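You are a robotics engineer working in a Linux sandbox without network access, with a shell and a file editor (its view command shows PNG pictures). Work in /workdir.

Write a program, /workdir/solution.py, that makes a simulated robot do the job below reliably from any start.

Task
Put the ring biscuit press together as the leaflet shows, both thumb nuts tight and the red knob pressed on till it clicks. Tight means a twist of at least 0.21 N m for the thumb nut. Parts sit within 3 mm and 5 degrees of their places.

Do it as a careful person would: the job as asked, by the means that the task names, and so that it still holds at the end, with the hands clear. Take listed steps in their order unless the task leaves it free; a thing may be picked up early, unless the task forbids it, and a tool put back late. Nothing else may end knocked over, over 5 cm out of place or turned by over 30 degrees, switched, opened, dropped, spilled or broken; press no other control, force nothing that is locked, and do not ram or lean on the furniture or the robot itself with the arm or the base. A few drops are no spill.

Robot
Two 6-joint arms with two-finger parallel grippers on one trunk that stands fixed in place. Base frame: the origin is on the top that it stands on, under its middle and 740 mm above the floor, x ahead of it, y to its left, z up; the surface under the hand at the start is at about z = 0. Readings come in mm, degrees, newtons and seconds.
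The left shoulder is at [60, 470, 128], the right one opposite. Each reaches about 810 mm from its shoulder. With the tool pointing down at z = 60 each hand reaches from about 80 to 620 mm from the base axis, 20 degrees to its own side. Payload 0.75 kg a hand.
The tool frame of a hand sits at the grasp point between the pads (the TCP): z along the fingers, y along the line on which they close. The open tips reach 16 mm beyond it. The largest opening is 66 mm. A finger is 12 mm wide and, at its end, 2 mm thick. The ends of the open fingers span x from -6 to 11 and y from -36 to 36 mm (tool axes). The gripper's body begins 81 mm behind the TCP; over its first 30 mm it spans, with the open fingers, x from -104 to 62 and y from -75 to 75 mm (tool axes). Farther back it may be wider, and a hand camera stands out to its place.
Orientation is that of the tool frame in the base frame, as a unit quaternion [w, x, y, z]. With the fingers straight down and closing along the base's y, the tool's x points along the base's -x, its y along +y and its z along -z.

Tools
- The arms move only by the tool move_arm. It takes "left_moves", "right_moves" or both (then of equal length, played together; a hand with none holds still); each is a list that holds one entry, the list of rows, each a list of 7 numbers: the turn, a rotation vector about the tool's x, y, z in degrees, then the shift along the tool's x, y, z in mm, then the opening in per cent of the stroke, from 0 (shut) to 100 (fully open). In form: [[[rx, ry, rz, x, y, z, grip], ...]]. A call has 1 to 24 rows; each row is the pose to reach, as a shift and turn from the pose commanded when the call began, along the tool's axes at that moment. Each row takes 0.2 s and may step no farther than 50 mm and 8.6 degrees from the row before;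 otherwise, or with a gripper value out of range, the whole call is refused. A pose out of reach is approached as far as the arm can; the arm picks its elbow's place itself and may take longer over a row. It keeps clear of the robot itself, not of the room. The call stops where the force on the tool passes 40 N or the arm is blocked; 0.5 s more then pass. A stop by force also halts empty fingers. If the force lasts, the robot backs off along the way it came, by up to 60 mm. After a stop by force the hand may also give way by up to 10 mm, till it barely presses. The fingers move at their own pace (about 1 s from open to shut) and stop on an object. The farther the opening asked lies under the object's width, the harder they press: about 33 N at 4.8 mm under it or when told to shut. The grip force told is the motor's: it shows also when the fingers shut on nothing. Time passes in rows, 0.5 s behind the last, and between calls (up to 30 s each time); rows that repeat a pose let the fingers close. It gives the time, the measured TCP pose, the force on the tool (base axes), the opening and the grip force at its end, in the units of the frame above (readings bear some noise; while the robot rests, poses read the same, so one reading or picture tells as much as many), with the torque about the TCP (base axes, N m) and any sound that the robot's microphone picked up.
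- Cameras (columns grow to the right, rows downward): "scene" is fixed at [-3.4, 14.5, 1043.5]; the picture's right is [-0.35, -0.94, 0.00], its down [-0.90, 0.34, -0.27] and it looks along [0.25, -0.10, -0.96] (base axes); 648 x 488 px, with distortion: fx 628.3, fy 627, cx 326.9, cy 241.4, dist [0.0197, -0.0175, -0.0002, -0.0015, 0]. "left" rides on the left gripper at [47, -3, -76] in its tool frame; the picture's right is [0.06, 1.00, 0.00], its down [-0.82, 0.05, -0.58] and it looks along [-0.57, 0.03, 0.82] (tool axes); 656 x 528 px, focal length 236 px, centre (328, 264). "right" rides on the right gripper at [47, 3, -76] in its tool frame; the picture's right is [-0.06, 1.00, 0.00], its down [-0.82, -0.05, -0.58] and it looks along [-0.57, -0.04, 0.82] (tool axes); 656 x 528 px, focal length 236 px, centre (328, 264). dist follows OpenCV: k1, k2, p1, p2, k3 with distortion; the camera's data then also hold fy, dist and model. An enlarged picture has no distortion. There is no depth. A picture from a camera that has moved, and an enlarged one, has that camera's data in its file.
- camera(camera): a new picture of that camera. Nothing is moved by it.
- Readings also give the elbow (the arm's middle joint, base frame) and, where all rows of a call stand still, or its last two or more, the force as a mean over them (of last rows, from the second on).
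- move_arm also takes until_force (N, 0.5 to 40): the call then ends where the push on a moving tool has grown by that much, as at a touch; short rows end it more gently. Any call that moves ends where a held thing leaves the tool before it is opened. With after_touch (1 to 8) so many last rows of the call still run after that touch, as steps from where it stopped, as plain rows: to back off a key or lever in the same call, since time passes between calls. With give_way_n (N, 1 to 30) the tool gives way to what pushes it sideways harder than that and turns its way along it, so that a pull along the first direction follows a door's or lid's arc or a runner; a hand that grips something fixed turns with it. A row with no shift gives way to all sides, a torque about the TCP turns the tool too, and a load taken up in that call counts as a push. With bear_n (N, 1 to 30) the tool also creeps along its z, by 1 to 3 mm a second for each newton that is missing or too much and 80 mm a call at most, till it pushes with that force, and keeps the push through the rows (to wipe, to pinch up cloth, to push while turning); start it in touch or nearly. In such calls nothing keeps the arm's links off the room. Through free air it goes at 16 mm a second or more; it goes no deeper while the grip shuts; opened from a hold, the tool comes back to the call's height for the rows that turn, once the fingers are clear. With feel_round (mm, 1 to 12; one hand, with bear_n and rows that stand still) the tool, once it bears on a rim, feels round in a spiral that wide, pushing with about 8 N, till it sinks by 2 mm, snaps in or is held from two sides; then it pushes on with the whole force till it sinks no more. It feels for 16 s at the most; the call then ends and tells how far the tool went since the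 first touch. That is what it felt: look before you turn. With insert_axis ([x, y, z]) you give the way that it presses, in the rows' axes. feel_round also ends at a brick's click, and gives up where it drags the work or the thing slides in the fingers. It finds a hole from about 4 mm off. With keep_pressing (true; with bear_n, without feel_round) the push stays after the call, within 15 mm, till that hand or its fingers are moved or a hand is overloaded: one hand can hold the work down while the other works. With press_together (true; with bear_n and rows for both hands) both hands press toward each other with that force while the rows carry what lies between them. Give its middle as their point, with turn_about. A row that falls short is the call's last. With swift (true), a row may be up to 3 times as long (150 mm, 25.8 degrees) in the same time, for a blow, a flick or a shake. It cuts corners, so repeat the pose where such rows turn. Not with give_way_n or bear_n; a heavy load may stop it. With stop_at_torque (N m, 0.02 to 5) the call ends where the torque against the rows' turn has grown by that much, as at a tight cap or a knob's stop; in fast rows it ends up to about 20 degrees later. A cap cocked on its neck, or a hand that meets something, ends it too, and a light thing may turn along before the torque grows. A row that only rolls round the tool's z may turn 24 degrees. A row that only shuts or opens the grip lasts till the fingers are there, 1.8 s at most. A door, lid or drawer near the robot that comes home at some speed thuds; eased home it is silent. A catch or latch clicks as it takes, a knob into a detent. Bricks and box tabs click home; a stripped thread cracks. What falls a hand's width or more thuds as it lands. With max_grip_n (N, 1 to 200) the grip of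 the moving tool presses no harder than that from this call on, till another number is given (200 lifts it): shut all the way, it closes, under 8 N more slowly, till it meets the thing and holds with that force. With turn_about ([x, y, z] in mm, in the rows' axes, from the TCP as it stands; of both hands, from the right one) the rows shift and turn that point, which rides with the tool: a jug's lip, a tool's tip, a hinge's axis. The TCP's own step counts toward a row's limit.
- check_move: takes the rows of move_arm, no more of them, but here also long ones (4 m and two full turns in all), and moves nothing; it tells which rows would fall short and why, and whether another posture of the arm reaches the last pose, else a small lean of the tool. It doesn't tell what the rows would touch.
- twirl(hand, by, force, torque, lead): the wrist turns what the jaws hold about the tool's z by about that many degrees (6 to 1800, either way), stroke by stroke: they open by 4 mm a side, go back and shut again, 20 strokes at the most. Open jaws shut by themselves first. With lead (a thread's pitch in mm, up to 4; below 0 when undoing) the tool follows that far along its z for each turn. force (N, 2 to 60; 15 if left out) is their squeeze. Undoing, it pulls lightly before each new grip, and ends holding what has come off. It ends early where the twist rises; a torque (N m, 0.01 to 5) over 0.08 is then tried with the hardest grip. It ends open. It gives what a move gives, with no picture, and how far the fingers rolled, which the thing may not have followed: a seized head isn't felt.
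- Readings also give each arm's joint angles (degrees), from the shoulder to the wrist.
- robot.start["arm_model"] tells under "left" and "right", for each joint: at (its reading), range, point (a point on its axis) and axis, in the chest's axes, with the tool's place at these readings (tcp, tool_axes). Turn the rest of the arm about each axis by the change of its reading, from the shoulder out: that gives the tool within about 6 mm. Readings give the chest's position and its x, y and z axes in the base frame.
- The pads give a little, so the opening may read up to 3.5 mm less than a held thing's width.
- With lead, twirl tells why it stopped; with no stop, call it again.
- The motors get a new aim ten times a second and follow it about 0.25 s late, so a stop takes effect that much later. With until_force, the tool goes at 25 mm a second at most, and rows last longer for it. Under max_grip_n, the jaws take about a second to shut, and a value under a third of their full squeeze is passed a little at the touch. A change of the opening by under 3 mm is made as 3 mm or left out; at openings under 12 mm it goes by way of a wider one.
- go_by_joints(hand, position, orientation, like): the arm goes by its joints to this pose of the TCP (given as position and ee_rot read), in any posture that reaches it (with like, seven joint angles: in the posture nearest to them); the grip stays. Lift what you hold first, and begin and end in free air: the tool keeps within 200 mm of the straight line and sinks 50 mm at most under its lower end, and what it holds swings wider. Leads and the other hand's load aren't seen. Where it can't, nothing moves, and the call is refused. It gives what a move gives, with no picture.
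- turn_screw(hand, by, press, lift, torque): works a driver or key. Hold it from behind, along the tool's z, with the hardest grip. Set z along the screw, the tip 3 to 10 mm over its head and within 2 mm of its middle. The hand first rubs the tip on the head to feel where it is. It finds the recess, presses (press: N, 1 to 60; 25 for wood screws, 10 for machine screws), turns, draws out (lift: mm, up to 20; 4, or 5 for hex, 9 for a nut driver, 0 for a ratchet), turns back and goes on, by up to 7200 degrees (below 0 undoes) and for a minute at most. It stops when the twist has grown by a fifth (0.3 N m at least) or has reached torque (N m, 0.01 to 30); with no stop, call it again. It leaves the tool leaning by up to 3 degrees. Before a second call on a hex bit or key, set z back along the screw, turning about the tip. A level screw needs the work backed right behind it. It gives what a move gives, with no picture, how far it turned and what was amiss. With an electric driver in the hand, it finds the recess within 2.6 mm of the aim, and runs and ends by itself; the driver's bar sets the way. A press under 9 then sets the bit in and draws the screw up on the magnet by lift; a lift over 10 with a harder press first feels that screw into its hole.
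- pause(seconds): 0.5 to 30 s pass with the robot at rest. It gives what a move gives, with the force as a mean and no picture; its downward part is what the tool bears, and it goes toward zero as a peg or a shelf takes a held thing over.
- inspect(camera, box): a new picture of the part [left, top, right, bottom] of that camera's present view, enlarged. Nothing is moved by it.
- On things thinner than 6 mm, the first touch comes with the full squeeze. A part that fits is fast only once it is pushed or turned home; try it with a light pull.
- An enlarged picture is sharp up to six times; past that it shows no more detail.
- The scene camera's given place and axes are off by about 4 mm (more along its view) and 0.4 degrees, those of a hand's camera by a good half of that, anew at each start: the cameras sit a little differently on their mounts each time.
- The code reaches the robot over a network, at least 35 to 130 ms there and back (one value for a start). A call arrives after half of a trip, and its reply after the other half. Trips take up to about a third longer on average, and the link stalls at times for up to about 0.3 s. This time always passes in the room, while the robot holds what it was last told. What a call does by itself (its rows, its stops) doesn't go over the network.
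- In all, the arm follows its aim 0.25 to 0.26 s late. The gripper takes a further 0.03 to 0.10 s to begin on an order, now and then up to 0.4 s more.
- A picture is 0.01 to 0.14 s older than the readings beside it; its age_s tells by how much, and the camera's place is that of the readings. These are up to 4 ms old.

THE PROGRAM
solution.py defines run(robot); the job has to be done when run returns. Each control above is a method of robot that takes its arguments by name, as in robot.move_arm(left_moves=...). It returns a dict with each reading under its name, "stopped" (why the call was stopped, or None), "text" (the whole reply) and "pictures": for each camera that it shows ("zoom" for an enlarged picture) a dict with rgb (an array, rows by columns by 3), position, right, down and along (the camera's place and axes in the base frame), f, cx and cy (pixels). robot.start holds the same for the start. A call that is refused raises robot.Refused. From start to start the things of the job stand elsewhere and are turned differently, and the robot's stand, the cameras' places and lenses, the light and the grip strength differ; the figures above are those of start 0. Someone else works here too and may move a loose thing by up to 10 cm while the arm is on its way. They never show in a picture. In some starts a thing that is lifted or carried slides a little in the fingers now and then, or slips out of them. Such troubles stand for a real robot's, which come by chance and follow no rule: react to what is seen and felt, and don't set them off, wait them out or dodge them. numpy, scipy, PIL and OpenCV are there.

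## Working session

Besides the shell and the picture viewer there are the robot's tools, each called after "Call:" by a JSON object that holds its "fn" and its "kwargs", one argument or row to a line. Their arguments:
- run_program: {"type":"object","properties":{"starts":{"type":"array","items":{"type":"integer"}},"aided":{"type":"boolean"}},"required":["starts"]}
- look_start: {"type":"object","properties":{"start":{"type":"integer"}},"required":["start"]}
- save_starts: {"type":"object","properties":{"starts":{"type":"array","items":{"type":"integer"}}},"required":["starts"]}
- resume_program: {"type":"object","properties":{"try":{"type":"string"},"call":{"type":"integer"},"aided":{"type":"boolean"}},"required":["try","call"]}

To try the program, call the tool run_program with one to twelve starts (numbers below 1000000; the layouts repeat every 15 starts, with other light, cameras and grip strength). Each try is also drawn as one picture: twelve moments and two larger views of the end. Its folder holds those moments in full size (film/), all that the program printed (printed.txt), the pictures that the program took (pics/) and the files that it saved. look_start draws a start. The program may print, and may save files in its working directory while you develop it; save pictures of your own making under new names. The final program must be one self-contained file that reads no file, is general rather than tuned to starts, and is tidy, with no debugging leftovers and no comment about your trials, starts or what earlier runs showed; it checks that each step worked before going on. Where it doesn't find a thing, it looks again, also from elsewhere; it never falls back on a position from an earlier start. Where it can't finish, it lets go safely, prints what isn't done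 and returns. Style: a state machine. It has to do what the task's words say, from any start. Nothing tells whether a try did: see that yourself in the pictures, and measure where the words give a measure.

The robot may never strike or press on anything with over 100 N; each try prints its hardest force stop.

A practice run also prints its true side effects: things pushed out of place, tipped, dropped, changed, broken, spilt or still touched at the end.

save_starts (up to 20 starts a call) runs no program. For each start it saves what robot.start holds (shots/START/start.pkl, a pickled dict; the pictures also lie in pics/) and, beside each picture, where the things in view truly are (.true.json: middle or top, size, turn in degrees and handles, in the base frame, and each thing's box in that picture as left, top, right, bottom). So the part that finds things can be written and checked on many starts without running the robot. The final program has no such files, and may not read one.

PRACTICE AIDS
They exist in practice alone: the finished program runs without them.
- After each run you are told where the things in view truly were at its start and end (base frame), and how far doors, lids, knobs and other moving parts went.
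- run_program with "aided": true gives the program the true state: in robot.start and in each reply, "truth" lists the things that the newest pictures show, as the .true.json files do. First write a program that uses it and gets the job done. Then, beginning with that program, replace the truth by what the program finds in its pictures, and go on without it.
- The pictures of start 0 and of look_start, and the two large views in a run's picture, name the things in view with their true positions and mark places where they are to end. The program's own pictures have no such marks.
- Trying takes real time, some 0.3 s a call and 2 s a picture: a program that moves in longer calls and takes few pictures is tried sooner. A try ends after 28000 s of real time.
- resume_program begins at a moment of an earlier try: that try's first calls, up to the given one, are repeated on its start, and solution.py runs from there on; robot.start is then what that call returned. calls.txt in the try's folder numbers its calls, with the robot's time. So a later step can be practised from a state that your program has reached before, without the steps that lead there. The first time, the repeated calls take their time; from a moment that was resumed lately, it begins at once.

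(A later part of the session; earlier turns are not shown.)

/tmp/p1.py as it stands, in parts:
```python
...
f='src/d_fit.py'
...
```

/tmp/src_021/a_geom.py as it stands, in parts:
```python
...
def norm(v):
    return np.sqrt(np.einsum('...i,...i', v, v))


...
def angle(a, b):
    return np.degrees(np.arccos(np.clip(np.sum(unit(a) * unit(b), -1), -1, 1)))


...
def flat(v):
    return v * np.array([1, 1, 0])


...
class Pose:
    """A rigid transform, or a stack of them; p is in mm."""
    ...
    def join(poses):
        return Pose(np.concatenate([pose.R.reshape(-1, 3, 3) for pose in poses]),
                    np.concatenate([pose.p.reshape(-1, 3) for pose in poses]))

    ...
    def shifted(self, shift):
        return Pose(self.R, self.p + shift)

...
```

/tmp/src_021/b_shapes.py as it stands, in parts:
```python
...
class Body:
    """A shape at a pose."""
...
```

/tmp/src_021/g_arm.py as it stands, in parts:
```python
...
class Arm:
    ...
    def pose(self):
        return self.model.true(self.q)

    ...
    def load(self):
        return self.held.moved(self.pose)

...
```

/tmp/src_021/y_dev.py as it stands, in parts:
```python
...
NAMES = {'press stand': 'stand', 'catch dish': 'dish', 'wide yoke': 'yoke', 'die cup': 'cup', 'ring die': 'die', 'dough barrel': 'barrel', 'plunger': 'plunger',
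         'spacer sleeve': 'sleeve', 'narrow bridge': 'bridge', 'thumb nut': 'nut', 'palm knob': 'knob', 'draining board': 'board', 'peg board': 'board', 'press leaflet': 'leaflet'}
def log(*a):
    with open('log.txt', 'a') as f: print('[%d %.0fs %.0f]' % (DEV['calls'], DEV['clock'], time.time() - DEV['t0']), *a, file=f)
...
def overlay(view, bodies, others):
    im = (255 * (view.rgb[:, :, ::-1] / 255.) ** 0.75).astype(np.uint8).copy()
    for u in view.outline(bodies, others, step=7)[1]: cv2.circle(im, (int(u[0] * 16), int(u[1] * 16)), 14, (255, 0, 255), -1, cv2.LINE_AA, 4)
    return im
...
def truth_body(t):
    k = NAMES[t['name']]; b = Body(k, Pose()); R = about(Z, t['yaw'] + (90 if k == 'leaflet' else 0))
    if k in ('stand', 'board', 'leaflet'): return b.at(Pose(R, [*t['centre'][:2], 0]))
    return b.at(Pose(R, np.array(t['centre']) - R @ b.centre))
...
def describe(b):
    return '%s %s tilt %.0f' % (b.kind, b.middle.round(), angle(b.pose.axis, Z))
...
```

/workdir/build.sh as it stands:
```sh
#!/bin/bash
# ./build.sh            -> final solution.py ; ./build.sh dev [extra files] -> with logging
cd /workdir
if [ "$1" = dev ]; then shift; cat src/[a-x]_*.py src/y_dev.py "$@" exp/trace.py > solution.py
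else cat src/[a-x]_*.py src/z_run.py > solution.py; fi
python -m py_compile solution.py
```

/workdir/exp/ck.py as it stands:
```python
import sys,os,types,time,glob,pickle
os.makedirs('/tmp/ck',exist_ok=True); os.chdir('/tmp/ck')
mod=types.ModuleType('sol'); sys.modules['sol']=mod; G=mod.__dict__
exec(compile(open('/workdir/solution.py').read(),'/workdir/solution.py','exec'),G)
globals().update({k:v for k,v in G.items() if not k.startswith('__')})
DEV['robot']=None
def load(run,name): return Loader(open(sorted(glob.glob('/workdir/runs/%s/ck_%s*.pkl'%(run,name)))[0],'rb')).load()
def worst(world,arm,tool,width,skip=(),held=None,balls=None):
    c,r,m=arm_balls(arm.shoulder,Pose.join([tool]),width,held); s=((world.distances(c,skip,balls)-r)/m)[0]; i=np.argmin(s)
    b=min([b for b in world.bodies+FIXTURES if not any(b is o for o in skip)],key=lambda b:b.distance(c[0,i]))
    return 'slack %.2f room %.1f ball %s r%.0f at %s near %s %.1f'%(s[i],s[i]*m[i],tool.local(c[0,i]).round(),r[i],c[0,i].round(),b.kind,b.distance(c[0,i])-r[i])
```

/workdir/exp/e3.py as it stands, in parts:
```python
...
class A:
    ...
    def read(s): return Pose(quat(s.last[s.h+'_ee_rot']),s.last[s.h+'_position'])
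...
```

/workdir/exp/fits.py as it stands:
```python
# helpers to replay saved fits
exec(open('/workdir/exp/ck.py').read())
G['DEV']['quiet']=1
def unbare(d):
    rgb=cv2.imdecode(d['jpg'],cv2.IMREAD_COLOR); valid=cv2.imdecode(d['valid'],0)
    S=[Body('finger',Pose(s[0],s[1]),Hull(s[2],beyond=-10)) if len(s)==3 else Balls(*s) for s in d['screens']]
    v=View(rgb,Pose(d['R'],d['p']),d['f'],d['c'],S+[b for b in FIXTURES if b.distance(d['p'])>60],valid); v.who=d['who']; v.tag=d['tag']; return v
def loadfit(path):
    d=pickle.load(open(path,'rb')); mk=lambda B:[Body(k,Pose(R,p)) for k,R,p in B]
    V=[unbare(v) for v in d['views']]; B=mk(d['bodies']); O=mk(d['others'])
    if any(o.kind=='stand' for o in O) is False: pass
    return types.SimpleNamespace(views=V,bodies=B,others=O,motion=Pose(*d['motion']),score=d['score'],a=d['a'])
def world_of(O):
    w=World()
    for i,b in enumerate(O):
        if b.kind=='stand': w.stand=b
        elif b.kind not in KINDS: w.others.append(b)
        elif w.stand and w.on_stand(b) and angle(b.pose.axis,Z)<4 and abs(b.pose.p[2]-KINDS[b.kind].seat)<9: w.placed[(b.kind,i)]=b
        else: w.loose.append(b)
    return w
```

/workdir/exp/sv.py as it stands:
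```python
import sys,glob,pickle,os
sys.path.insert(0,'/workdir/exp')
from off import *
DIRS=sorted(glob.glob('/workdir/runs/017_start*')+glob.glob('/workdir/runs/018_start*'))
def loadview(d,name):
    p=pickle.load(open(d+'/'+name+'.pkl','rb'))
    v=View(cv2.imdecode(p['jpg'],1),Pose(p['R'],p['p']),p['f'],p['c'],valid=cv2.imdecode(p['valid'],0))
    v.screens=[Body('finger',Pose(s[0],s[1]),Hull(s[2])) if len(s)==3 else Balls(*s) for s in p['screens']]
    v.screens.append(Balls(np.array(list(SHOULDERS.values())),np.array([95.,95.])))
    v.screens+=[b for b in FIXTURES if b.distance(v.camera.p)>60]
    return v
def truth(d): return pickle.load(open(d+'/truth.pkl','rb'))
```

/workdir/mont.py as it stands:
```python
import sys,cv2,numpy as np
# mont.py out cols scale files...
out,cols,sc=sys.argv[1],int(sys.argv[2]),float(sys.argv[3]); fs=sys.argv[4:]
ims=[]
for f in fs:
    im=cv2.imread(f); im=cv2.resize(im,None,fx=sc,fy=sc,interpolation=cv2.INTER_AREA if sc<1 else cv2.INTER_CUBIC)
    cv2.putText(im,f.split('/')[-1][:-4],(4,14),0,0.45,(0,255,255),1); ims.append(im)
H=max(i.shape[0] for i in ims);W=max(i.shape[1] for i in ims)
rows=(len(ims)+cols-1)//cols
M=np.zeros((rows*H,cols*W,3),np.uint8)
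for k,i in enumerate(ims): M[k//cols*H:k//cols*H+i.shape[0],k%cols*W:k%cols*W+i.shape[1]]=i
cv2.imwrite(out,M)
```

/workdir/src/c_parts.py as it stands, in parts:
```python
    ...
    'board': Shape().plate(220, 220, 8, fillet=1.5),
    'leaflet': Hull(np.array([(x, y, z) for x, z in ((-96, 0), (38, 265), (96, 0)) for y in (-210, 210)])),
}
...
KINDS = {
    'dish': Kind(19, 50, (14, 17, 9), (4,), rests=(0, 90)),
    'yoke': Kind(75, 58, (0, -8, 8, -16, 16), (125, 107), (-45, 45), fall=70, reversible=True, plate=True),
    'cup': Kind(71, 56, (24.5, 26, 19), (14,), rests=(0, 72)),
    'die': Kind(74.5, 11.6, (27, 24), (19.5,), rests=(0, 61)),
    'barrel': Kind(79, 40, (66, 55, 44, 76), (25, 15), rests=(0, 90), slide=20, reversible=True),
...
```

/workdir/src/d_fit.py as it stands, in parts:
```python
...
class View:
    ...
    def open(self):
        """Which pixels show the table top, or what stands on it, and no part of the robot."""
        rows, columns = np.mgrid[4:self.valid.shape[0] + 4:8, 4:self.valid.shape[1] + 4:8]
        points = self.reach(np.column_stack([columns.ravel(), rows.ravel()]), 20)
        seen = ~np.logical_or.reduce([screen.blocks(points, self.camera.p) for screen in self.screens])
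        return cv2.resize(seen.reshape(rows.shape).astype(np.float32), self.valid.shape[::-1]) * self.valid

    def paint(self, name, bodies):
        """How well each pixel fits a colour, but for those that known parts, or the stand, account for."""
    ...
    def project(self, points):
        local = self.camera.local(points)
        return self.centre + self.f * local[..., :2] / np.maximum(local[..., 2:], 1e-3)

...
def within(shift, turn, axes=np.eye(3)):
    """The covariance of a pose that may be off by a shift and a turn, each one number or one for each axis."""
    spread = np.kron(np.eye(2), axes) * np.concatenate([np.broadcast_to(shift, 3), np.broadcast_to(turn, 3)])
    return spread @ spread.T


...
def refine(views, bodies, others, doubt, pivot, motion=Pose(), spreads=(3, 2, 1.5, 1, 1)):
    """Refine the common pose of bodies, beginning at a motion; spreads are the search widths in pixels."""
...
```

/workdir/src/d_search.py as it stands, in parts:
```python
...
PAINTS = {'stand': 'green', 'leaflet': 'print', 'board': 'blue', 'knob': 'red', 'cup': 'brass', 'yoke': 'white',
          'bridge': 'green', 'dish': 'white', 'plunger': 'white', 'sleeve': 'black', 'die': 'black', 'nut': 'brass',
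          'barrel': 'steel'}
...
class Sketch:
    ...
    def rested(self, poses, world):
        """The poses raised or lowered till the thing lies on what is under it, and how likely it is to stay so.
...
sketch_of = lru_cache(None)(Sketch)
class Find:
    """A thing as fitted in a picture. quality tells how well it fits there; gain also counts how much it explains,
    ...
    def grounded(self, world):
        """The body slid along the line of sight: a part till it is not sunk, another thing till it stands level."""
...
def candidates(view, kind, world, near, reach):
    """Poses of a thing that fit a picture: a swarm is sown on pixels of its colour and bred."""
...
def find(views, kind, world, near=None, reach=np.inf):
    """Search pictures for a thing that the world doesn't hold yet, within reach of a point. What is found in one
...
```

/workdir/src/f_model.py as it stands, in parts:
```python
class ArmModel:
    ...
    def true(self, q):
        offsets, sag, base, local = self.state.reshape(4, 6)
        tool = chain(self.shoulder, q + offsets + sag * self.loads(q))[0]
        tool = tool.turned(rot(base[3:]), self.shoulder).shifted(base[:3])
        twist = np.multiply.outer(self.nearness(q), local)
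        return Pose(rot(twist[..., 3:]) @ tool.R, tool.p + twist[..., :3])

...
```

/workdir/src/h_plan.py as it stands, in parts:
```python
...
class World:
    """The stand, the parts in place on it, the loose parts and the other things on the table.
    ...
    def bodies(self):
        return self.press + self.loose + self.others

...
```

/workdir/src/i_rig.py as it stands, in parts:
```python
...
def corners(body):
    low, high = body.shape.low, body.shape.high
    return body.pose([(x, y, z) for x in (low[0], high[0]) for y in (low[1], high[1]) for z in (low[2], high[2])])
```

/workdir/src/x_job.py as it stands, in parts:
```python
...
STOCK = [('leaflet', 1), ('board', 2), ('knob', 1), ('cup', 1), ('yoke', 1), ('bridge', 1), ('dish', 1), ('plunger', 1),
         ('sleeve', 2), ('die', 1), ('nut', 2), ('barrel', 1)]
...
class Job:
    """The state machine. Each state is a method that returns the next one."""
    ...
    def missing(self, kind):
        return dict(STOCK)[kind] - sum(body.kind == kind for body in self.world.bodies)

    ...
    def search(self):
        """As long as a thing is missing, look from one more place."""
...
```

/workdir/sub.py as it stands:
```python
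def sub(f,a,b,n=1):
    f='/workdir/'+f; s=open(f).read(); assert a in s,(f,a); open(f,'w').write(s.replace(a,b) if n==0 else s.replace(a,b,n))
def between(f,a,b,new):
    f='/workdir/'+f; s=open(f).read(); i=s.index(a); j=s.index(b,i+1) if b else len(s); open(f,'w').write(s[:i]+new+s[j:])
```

View /workdir/view/m.png

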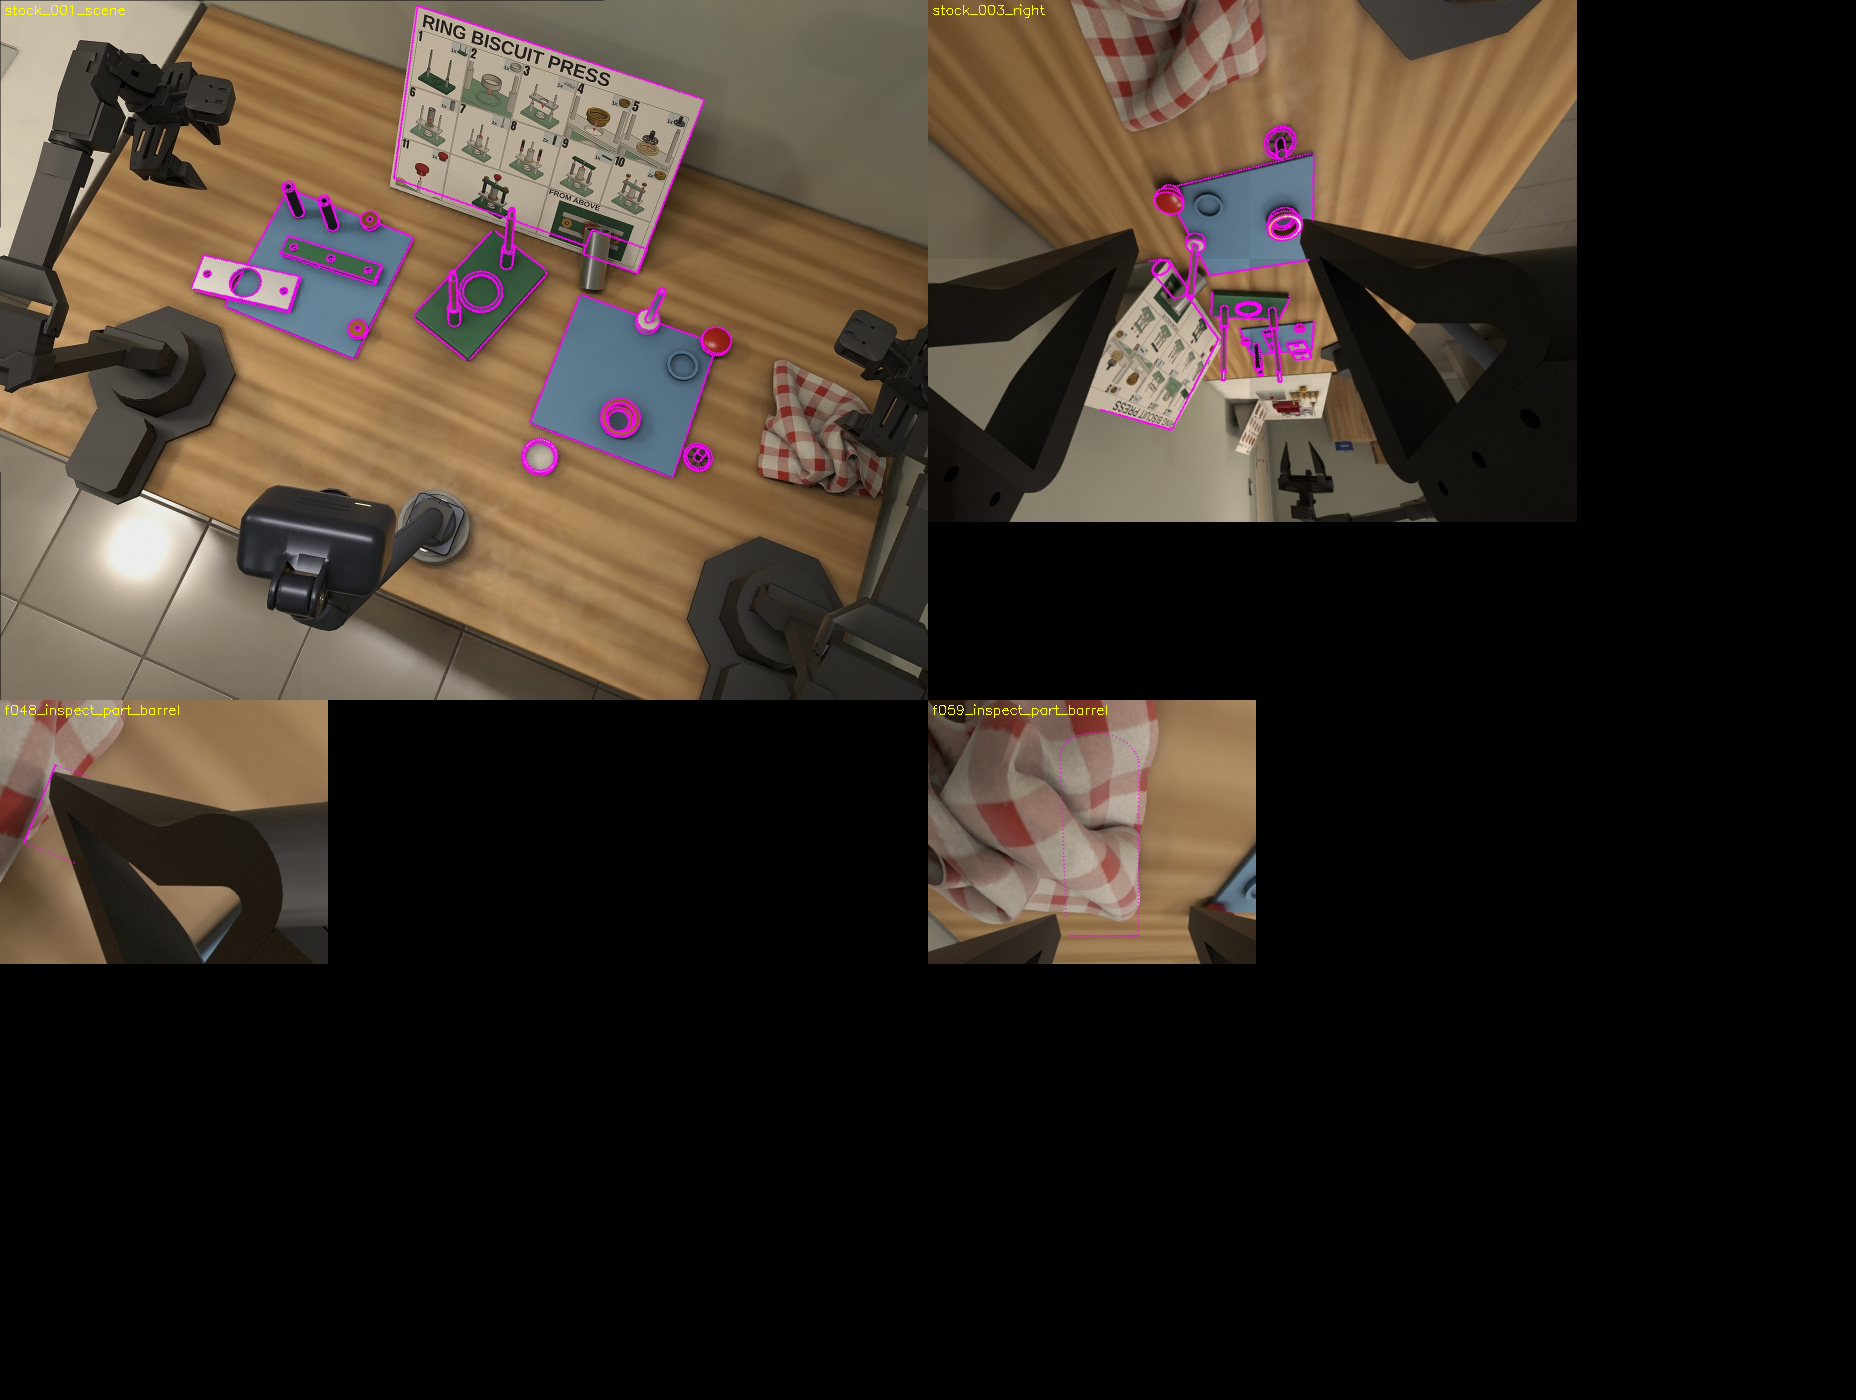

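```bash
cd /workdir && export OMP_NUM_THREADS=1 OPENBLAS_NUM_THREADS=1 && python - <<'EOF'
import cv2,json,glob,numpy as np
im=cv2.imread('runs/022_start43/stock_001_scene.jpg'); a=im[0:640,760:1500]
ims=[cv2.resize(cv2.imread(glob.glob(f'shots/{n}/pics/*scene.png')[0]),(324,244)) for n in range(15)]
g=np.vstack([np.hstack(ims[i:i+3]) for i in range(0,15,3)]); g=cv2.resize(g,(510,640))
cv2.imwrite('view/m.png',np.hstack([a,g]))
t=json.load(open(glob.glob('shots/13/pics/*scene*.true.json')[0])); t=t['things'] if isinstance(t,dict) else t
print([(x['name'],x['centre'],x['size'],x.get('yaw'),x.get('tilt')) for x in t if 'leaf' in x['name'] or 'barrel' in x['name'] or 'towel' in x['name']])
EOF
sed -n '/^class Hull/,/^class Body/p' src/b_shapes.py
```

```text
[('dough barrel', [465.0, -71.0, 42.0], [40.0, 40.0, 88.0], -149.0, 52), ('press leaflet', [578.0, 71.0, 133.0], [420.0, 193.0, 265.0], -90.0, 0)]
class Hull:
    """A convex shape. Of its outline, only what lies beyond a given z is taken for an edge."""

    def __init__(self, corners, beyond=-np.inf):
        self.hull, self.beyond = ConvexHull(corners), beyond
        self.planes = self.hull.equations
        self.low, self.high = self.hull.min_bound, self.hull.max_bound

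    def edges(self, eye, spacing):
        front = self.planes[:, :3] @ eye + self.planes[:, 3] > 0
        found = []
        for face in np.flatnonzero(front):
            for k, beside in enumerate(self.hull.neighbors[face]):
                if not front[beside]:
                    a, b = self.hull.points[np.delete(self.hull.simplices[face], k)]
                    found.append(line_points(a, b, unit(self.planes[face, :3] + self.planes[beside, :3]), spacing))
        points, tangents, outs = [np.concatenate(part) for part in zip(*found or [np.zeros((3, 0, 3))])]
        keep = points[:, 2] > self.beyond
        return points[keep], tangents[keep], outs[keep]

    def blocks(self, start, step):
        height, rate = start @ self.planes[:, :3].T + self.planes[:, 3], step @ self.planes[:, :3].T
        crossing = -height / np.where(np.abs(rate) < 1e-9, 1e-9, rate)
        near, far = np.where(rate < 0, crossing, 0).max(1), np.where(rate >= 0, crossing, 1).min(1)
        return np.maximum(near, 0) < np.minimum(far, 1)

    def distance(self, points):
        return (points @ self.planes[:, :3].T + self.planes[:, 3]).max(-1)


class Body:
```

View /workdir/view/m.png

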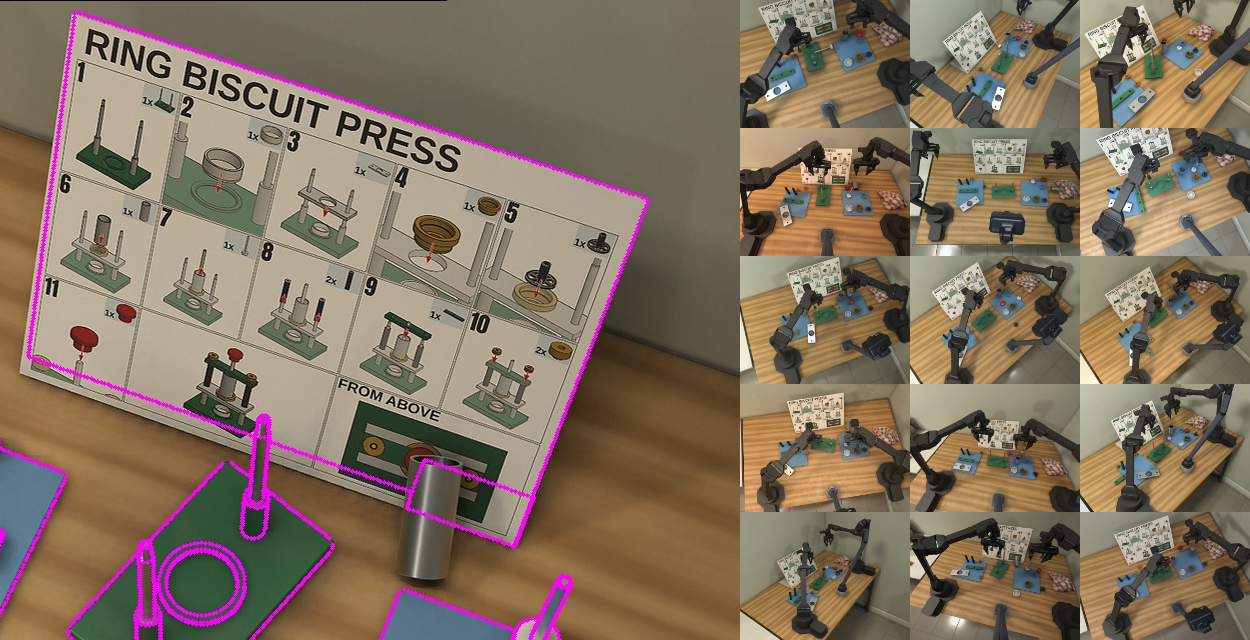

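```bash
cd /workdir && export OMP_NUM_THREADS=1 OPENBLAS_NUM_THREADS=1 && ./build.sh dev && cat > exp/t_leaf.py <<'EOF'
exec(open('/workdir/exp/fits.py').read())
import json,re
ims=[]
for r in sorted(glob.glob('/workdir/runs/02[012]_start*')):
    n=int(r.split('start')[1]); fs=sorted(glob.glob(r+'/stock_001_scene.pkl'))
    if not fs: continue
    t=json.load(open(glob.glob(f'/workdir/shots/{n%15}/pics/*scene*.true.json')[0])); t=t['things'] if isinstance(t,dict) else t
    tl=[x for x in t if 'leaf' in x['name']][0]; ts=[x for x in t if 'stand' in x['name']][0]
    L=open(r+'/log.txt').read(); w=[l for l in L.split('\n') if 'world:' in l][0]
    g=lambda k:np.array([float(x) for x in re.search(k+r' \[(.*?)\]',w).group(1).split()])
    try: e=g('leaflet')-tl['centre']-(g('stand')-ts['centre'])
    except: e=None
    print(n,n%15,tl['size'],tl['yaw'],'err rel stand',e,[l.split('] ',1)[1] for l in L.split('\n') if 'find leaflet' in l][:1])
    if n in (43,46,35,41):
        v=unbare(pickle.load(open(fs[0],'rb'))); b=truth_body(tl); b.pose=b.pose.shifted(flat(g('stand')-ts['centre']))
        im=overlay(v,[b],[]); u=v.project(corners(b)); lo=np.clip(u.min(0)-30,0,None).astype(int); hi=(u.max(0)+30).astype(int)
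        ims.append(cv2.resize(im[lo[1]:hi[1],lo[0]:hi[0]],(700,600)))
cv2.imwrite('/workdir/view/m.png',np.vstack([np.hstack(ims[:2]),np.hstack(ims[2:4])]))
EOF
python exp/t_leaf.py
```

```text
12 12 [420.0, 193.0, 265.0] -90.0 err rel stand [0. 3. 6.] ['  find leaflet leaflet [533.  16. 139.] tilt 0 q 0.73 g 11.8 left']
14 14 [420.0, 193.0, 265.0] -90.0 err rel stand [1. 2. 4.] ['  find leaflet leaflet [575.  21. 137.] tilt 0 q 0.65 g 12.1 left']
7 7 [420.0, 193.0, 265.0] -90.0 err rel stand [13.  1.  2.] ['  find leaflet leaflet [592.  13. 135.] tilt 0 q 0.58 g 10.3 left']
8 8 [420.0, 193.0, 265.0] -90.0 err rel stand [2. 2. 0.] ['  find leaflet leaflet [631.  56. 133.] tilt 0 q 0.63 g 9.7 right']
30 0 [420.0, 193.0, 265.0] -90.0 err rel stand [15. -1. -1.] ['  find leaflet leaflet [602. -28. 133.] tilt 0 q 0.62 g 12.0 scene']Traceback (most recent call last):
  File "/workdir/exp/t_leaf.py", line 8, in <module>
    tl=[x for x in t if 'leaf' in x['name']][0]; ts=[x for x in t if 'stand' in x['name']][0]
       ~~~~~~~~~~~~~~~~~~~~~~~~~~~~~~~~~~~~~^^^
IndexError: list index out of range
```

View /workdir/view/m.png

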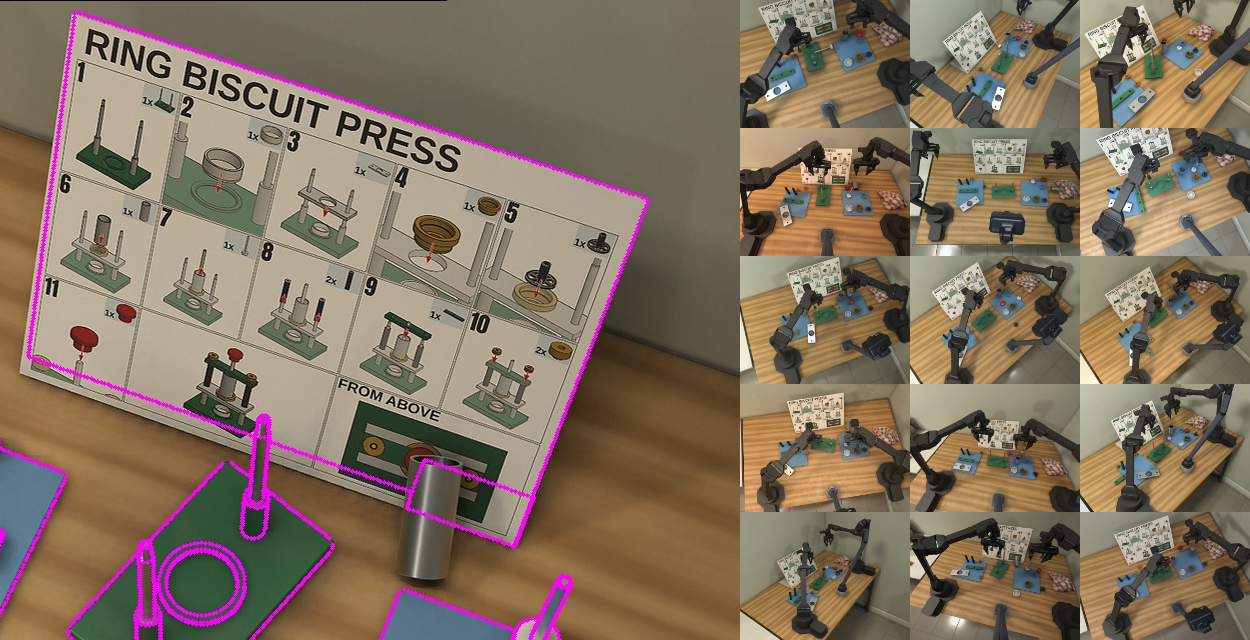

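```bash
cd /workdir && export OMP_NUM_THREADS=1 OPENBLAS_NUM_THREADS=1 && python - <<'EOF'
from sub import *
sub('exp/t_leaf.py','''    t=json.load(open(glob.glob(f'/workdir/shots/{n%15}/pics/*scene*.true.json')[0])); t=t['things'] if isinstance(t,dict) else t
''','''    t=sum([(lambda t:t['things'] if isinstance(t,dict) else t)(json.load(open(f))) for f in glob.glob(f'/workdir/shots/{n%15}/pics/*.true.json')],[])
    if not [x for x in t if 'leaf' in x['name']] or not [x for x in t if 'stand' in x['name']]: continue
''')
sub('exp/t_leaf.py',"w=[l for l in L.split('\\n') if 'world:' in l][0]","w=([l for l in L.split('\\n') if 'world:' in l]+[''])[0]\n    if not w: continue")
sub('exp/t_leaf.py',"(43,46,35,41)","(43,30,35,41,7)")
EOF
python exp/t_leaf.py
```

```text
12 12 [420.0, 193.0, 265.0] -90.0 err rel stand [0. 3. 6.] ['  find leaflet leaflet [533.  16. 139.] tilt 0 q 0.73 g 11.8 left']
14 14 [420.0, 193.0, 265.0] -90.0 err rel stand [1. 2. 4.] ['  find leaflet leaflet [575.  21. 137.] tilt 0 q 0.65 g 12.1 left']
7 7 [420.0, 193.0, 265.0] -90.0 err rel stand [13.  1.  2.] ['  find leaflet leaflet [592.  13. 135.] tilt 0 q 0.58 g 10.3 left']
8 8 [420.0, 193.0, 265.0] -90.0 err rel stand [2. 2. 0.] ['  find leaflet leaflet [631.  56. 133.] tilt 0 q 0.63 g 9.7 right']
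30 0 [420.0, 193.0, 265.0] -90.0 err rel stand [15. -1. -1.] ['  find leaflet leaflet [602. -28. 133.] tilt 0 q 0.62 g 12.0 scene']
32 2 [420.0, 193.0, 265.0] -90.0 err rel stand [ 5. -8. -1.] ['  find leaflet leaflet [532.  22. 138.] tilt 0 q 0.69 g 13.7 left']
33 3 [420.0, 193.0, 265.0] -90.0 err rel stand [ 5.  5. -1.] ['  find leaflet leaflet [538.  22. 138.] tilt 0 q 0.65 g 8.8 right']
35 5 [420.0, 193.0, 265.0] -89.0 err rel stand [ 7.  5. -1.] ['  find leaflet leaflet [576.  80. 137.] tilt 0 q 0.62 g 8.8 right']
36 6 [420.0, 193.0, 265.0] -89.0 err rel stand [2. 0. 0.] ['  find leaflet leaflet [579.  40. 131.] tilt 0 q 0.71 g 12.4 scene']
39 9 [420.0, 193.0, 265.0] -89.0 err rel stand [ 2. -1. -1.] ['  find leaflet leaflet [635.  24. 132.] tilt 0 q 0.42 g 7.2 scene']
41 11 [420.0, 193.0, 265.0] -90.0 err rel stand [  7. -10.  -1.] ['  find leaflet leaflet [530.  19. 138.] tilt 0 q 0.73 g 14.1 left']
43 13 [420.0, 193.0, 265.0] -90.0 err rel stand [18.  1. -1.] ['  find leaflet leaflet [602.  64. 133.] tilt 0 q 0.48 g 8.1 scene']
```

View /workdir/view/m.png

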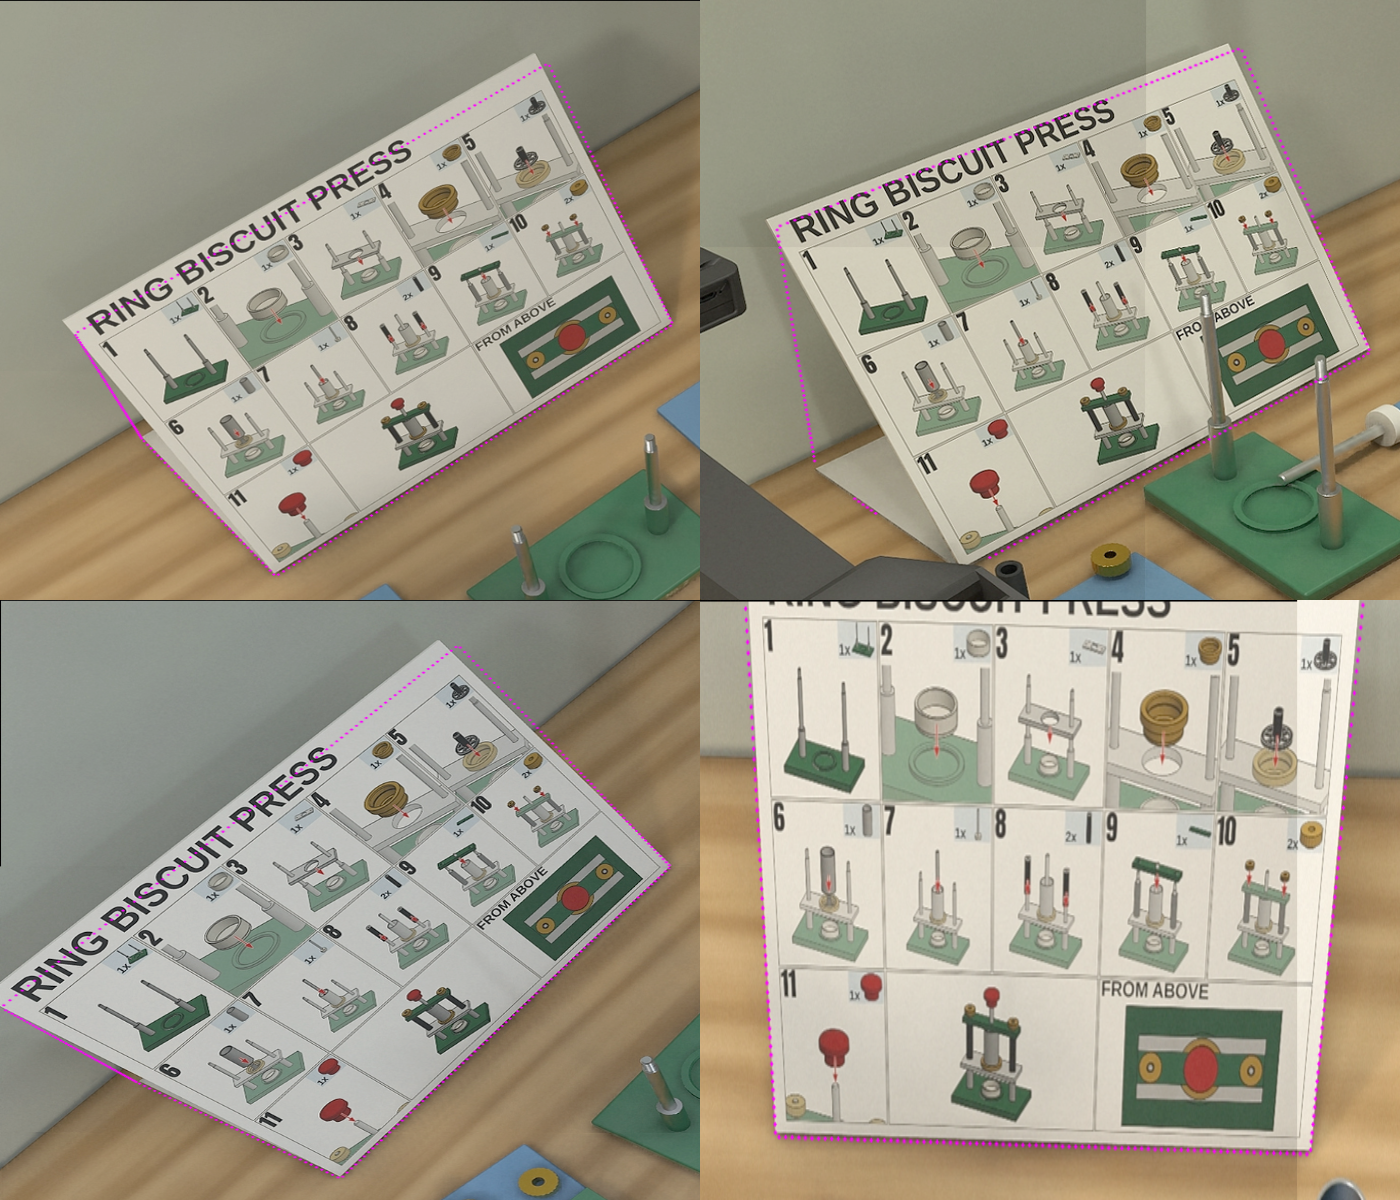

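```bash
cd /workdir && export OMP_NUM_THREADS=1 OPENBLAS_NUM_THREADS=1 && sed -i 's/(38, 265)/(57, 265)/' src/c_parts.py && ./build.sh dev && python exp/t_leaf.py >/dev/null && python - <<'EOF'
import cv2
cv2.imwrite('/workdir/view/m.png',cv2.resize(cv2.imread('/workdir/view/m.png'),None,fx=0.7,fy=0.7,interpolation=cv2.INTER_AREA))
EOF
cat exp/det.py | head -50
```

```text
import sys; sys.path.insert(0,'/workdir/exp')
from sv import *
ORDER=['stand','leaflet','board','board','knob','cup','yoke','bridge','dish','plunger','sleeve','sleeve','die','nut','nut','barrel']
sel=sys.argv[1:]
for d in DIRS:
    if sel and d[-2:] not in sel: continue
    V=[loadview(d,n) for n in ('scene','left_b','right_b')]; T=truth(d); w=World(); t0=time.process_time(); out=[]
    for n,k in enumerate(ORDER):
        if n==1:
            for v in V[1:]:
                f=locate([v],[w.stand]+[b for b in w.others if b.kind=='board'],[],within(10,1),w.stand.middle)
                m=f.motion.inv(); v.camera=m@v.camera
                v.screens=[s.moved(m) if isinstance(s,Body) and s.kind=='finger' else s for s in v.screens]
        f=find(V if n>=1 else V[:1],k,w)
        vis=[t for t in T.get(k,[]) if any(not v.hidden(np.array([t['centre']]),[])[0] for v in V)]
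        if f is None: out.append('%s:none%s'%(k,'!!' if vis else '')); continue
        t=min(T.get(k,[]),key=lambda t:norm(t['centre']-f.body.middle),default=None)
        e=norm((t['centre']-f.body.middle)[:2]) if t else -1; tl=angle(f.body.pose.axis,Z); tt=t.get('tilt',0) if t else 0
        if k in KINDS and KINDS[k].reversible: tl=min(tl,180-tl); tt=min(tt,180-tt)
        ok=e<27 and abs(tl-tt)<15
        if not ok or f.gain<1.8: out.append('%s%s q%.2f g%.1f %s e%.0f t%.0f/%.0f%s'%('' if ok else 'X-',k,f.quality,f.gain,'slr'[V.index(f.view)],e,tl,tt,'' if vis else ' hid'))
        if k=='stand': w.stand=f.body
        else: (w.loose if k in KINDS else w.others).append(f.body)
    print(d[-2:],'%.0fs'%(time.process_time()-t0),' | '.join(out),flush=True)
    pickle.dump([(b.kind,b.pose.R,b.pose.p) for b in w.bodies],open('/workdir/worlds/%d.pkl'%(int(d[-2:])%15),'wb'))
    for v,name in zip(V,'slr'):
        im=v.rgb[:,:,::-1].copy()
        for b in w.bodies:
            for u in v.outline([b],[o for o in w.bodies if o is not b],4)[1]: cv2.circle(im,(int(u[0]),int(u[1])),2,(255,0,255),-1)
        cv2.imwrite('/tmp/det_%s_%s.jpg'%(name,d[-2:]),im)
```

View /workdir/view/m.png

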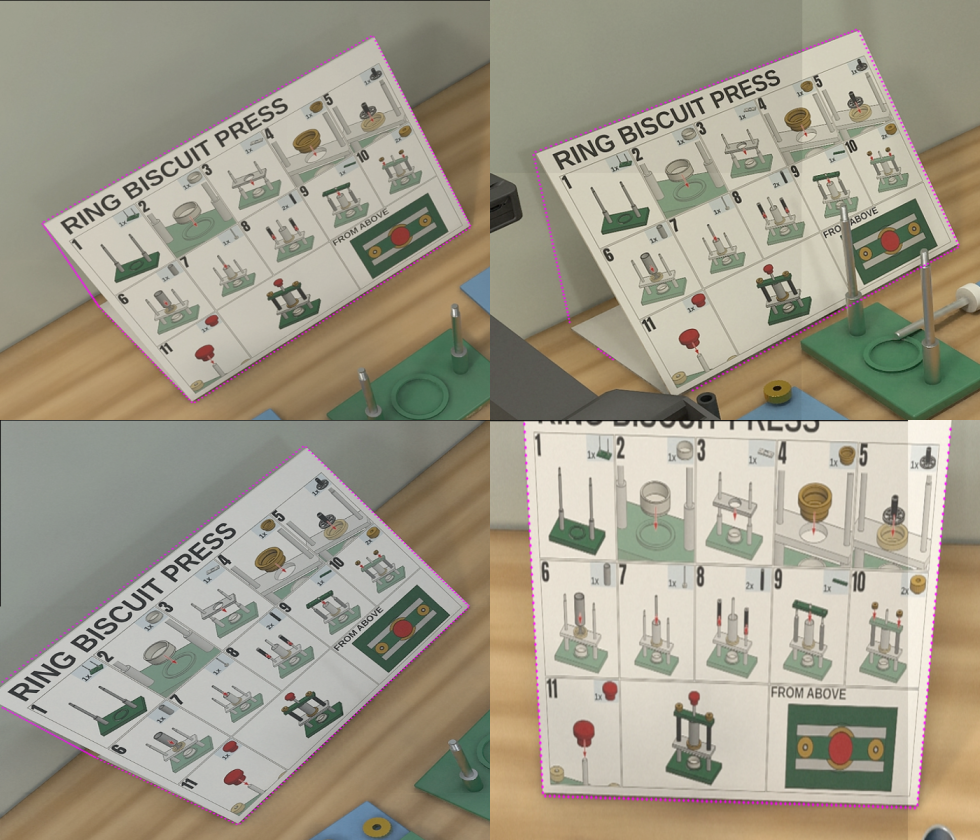

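```bash
cd /workdir && export OMP_NUM_THREADS=1 OPENBLAS_NUM_THREADS=1 && cat > exp/t_stock.py <<'EOF'
# first survey of saved runs -> worlds2/, compared with truth
exec(open('/workdir/exp/fits.py').read())
import json,re
os.makedirs('/workdir/worlds2',exist_ok=True)
def truths(n):
    t=sum([(lambda t:t['things'] if isinstance(t,dict) else t)(json.load(open(f))) for f in glob.glob(f'/workdir/shots/{n%15}/pics/*.true.json')],[])
    return [x for x in t if x['name'] in NAMES]
def views(r):
    fs=sorted(glob.glob(r+'/stock_*.pkl'))[:3]
    return [unbare(pickle.load(open(f,'rb'))) for f in fs]
if __name__=='__main__':
  for r in sys.argv[1:]:
    r=glob.glob('/workdir/runs/0*_start'+r)[-1] if '_' not in r else '/workdir/runs/'+r
    n=int(r.split('start')[1]); V=views(r); T=truths(n); t0=time.process_time()
    if len(V)<3: continue
    w=World(); f=find(V[:1],'stand',w); w.stand=f.grounded(w)
    j=Job.__new__(Job); j.world=w; G['_take_stock'](j,V)
    ts=[x for x in T if 'stand' in x['name']]; off=flat(w.stand.middle-ts[0]['centre']) if ts else 0*Z
    out=[]
    for b in w.bodies[0:]:
        if b.kind=='stand': continue
        t=min([x for x in T if NAMES[x['name']]==b.kind],key=lambda t:norm(t['centre']-b.middle),default=None)
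        if t is None: out.append(describe(b)+' ?'); continue
        e=norm(b.middle-off-t['centre']); tl,tt=angle(b.pose.axis,Z),t.get('tilt',0)
        if b.kind in KINDS and KINDS[b.kind].reversible: tl,tt=min(tl,180-tl),min(tt,180-tt)
        if e>11 or abs(tl-tt)>12 or b.kind=='leaflet': out.append('%s e%.0f t%.0f/%.0f'%(b.kind,e,tl,tt))
    print(n,n%15,'%.0fs'%(time.process_time()-t0),out,'missing',[k for k,_ in STOCK if j.missing(k)],flush=True)
    pickle.dump([(b.kind,b.pose.R,b.pose.p) for b in w.bodies],open('/workdir/worlds2/%s.pkl'%os.path.basename(r),'wb'))
EOF
(python exp/t_stock.py 43 46 39 30 32 12 > /tmp/a.txt 2>&1 &) ; python exp/t_stock.py 33 35 36 7 8 14 > /tmp/b.txt 2>&1; sleep 20; cat /tmp/a.txt /tmp/b.txt
```

```text
43 13 78s ['leaflet e2 t0/0'] missing ['barrel']
46 1 83s ['leaflet [524. -31. 132.] tilt 0 ?'] missing []
39 9 69s ['leaflet e6 t0/0', 'board e12 t0/0'] missing []
30 0 61s ['leaflet e2 t0/0', 'board e11 t0/0'] missing ['plunger']
32 2 68s ['yoke e12 t3/0', 'leaflet e4 t0/0'] missing []
33 3 80s ['leaflet e3 t0/0'] missing []
35 5 86s ['leaflet e3 t0/0'] missing []
36 6 63s ['leaflet e2 t0/0'] missing []
8 8 68s ['nut e4 t5/37', 'leaflet e3 t0/0'] missing []
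14 14 68s ['leaflet e1 t0/0'] missing []
```

```bash
cd /workdir && export OMP_NUM_THREADS=1 OPENBLAS_NUM_THREADS=1 && grep -m4 -h "find plunger" runs/021_start30/log.txt; cat > exp/t_cand.py <<'EOF'
import sys; A=sys.argv[1:]; 
exec(open('/workdir/exp/t_stock.py').read().split("if __name__")[0])
r=glob.glob('/workdir/runs/0*_start'+A[0])[-1]; kind=A[1]; V=views(r); T=truths(int(A[0]))
w=world_of([Body(k,Pose(R,p)) for k,R,p in pickle.load(open('/workdir/worlds2/%s.pkl'%os.path.basename(r),'rb')) if k!=kind])
t=[x for x in T if NAMES[x['name']]==kind][0]; print(t['centre'],t['tilt'],t['yaw'])
doubt=within((4,4,3),5); ims=[]
for v in V:
    C=candidates(v,kind,w,None,np.inf)
    F=sorted([Find(v,b,w,refine([v],[b],w.bodies,doubt,b.middle,spreads=(2.5,1.5,1))) for b in C],key=lambda f:-f.gain)
    for f in F[:4]: print(v.who,describe(f.body),'q %.2f g %.1f'%(f.quality,f.gain),'odds %.2f'%sketch_of(kind).rested(Pose.join([f.body.pose]),w)[1][0])
    F=find([v],kind,w,np.array(t['centre']),30)
    print('   near:',F and (describe(F.body),'q %.2f g %.1f'%(F.quality,F.gain),'odds %.2f'%sketch_of(kind).rested(Pose.join([F.body.pose]),w)[1][0]))
    u=v.project(np.array(t['centre'])).astype(int); s=110
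    im=overlay(v,[F.body],w.bodies) if F else v.rgb[:,:,::-1]; p=cv2.cvtColor((v.paint(PAINTS[kind],w.bodies)*255).astype(np.uint8),cv2.COLOR_GRAY2BGR)
    ims.append(np.vstack([cv2.resize(cv2.getRectSubPix(np.ascontiguousarray(x),(2*s,2*s),(float(u[0]),float(u[1]))),(400,400)) for x in (im,p)]))
cv2.imwrite('/workdir/view/m%s.png'%A[0],np.hstack(ims))
EOF
(python exp/t_cand.py 30 plunger > /tmp/a.txt 2>&1 &); python exp/t_cand.py 43 barrel; sleep 3; cat /tmp/a.txt; python mont.py view/m.png 1 0.8 view/m43.png view/m30.png
```

```text
[21 13s 174]   find plunger plunger [383. -92.  22.] tilt 86 q 0.61 g 2.1 scene
[24 49s 296]   find plunger plunger [380. -96.  17.] tilt 85 q 0.71 g 2.6 right
[465.0, -71.0, 42.0] 52 -149.0
scene barrel [454. -82.  45.] tilt 7 q 0.44 g 0.7 odds 0.99
scene barrel [ 318. -517.   19.] tilt 89 q 0.38 g 0.4 odds 0.90
scene barrel [ 292. -524.   46.] tilt 171 q 0.35 g 0.4 odds 0.96
scene barrel [ 313. -467.   20.] tilt 89 q 0.33 g 0.1 odds 0.90
   near: ('barrel [485. -75.  45.] tilt 5', 'q 0.49 g 0.8', 'odds 1.00')
left barrel [ 282. -407.   49.] tilt 24 q 0.55 g 1.1 odds 0.90
left barrel [ 312. -411.   45.] tilt 5 q 0.44 g 0.7 odds 1.00
left barrel [459. -85.  32.] tilt 70 q 0.51 g 0.5 odds 0.90
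left barrel [ 369. -231.   56.] tilt 26 q 0.40 g 0.4 odds 0.90
   near: ('barrel [470. -77.  44.] tilt 49', 'q 0.61 g 1.1', 'odds 0.90')
right barrel [554. 321.  40.] tilt 58 q 0.35 g 0.6 odds 0.90
right barrel [352. 438.  49.] tilt 25 q 0.37 g 0.2 odds 0.90
right barrel [558. 320.  46.] tilt 39 q 0.00 g 0.0 odds 0.90
right barrel [531. 295.  35.] tilt 67 q 0.00 g 0.0 odds 0.90
   near: ('barrel [471. -80.  42.] tilt 128', 'q 0.72 g 2.0', 'odds 0.90')
[371.0, -97.0, 23.0] 84 -6.0
scene plunger [ 396. -146.   66.] tilt 10 q 0.25 g -0.3 odds 0.95
scene plunger [ 386. -120.   62.] tilt 33 q 0.26 g -0.4 odds 0.86
scene plunger [ 330. -164.   14.] tilt 92 q 0.25 g -0.4 odds 0.90
scene plunger [ 363. -103.   40.] tilt 67 q 0.40 g -0.4 odds 0.55
   near: ('plunger [382. -93.  20.] tilt 88', 'q 0.53 g 1.3', 'odds 0.90')
left plunger [383. -93.  21.] tilt 86 q 0.57 g 1.3 odds 0.90
left plunger [ 415. -211.   11.] tilt 96 q 0.33 g 0.1 odds 0.90
left plunger [ 376. -137.   66.] tilt 24 q 0.32 g 0.1 odds 0.90
left plunger [ 311. -526.   64.] tilt 30 q 0.30 g -0.1 odds 0.90
   near: ('plunger [383. -99.  22.] tilt 83', 'q 0.54 g 0.1', 'odds 0.55')
right plunger [382. -94.  22.] tilt 85 q 0.51 g 1.0 odds 0.90
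right plunger [ 371. -153.   65.] tilt 20 q 0.39 g 0.4 odds 0.90
right plunger [ 374. -122.   66.] tilt 25 q 0.35 g 0.2 odds 0.90
right plunger [ 370. -174.   61.] tilt 37 q 0.36 g 0.2 odds 0.85
   near: ('plunger [382. -94.  22.] tilt 84', 'q 0.53 g 0.1', 'odds 0.55')
```

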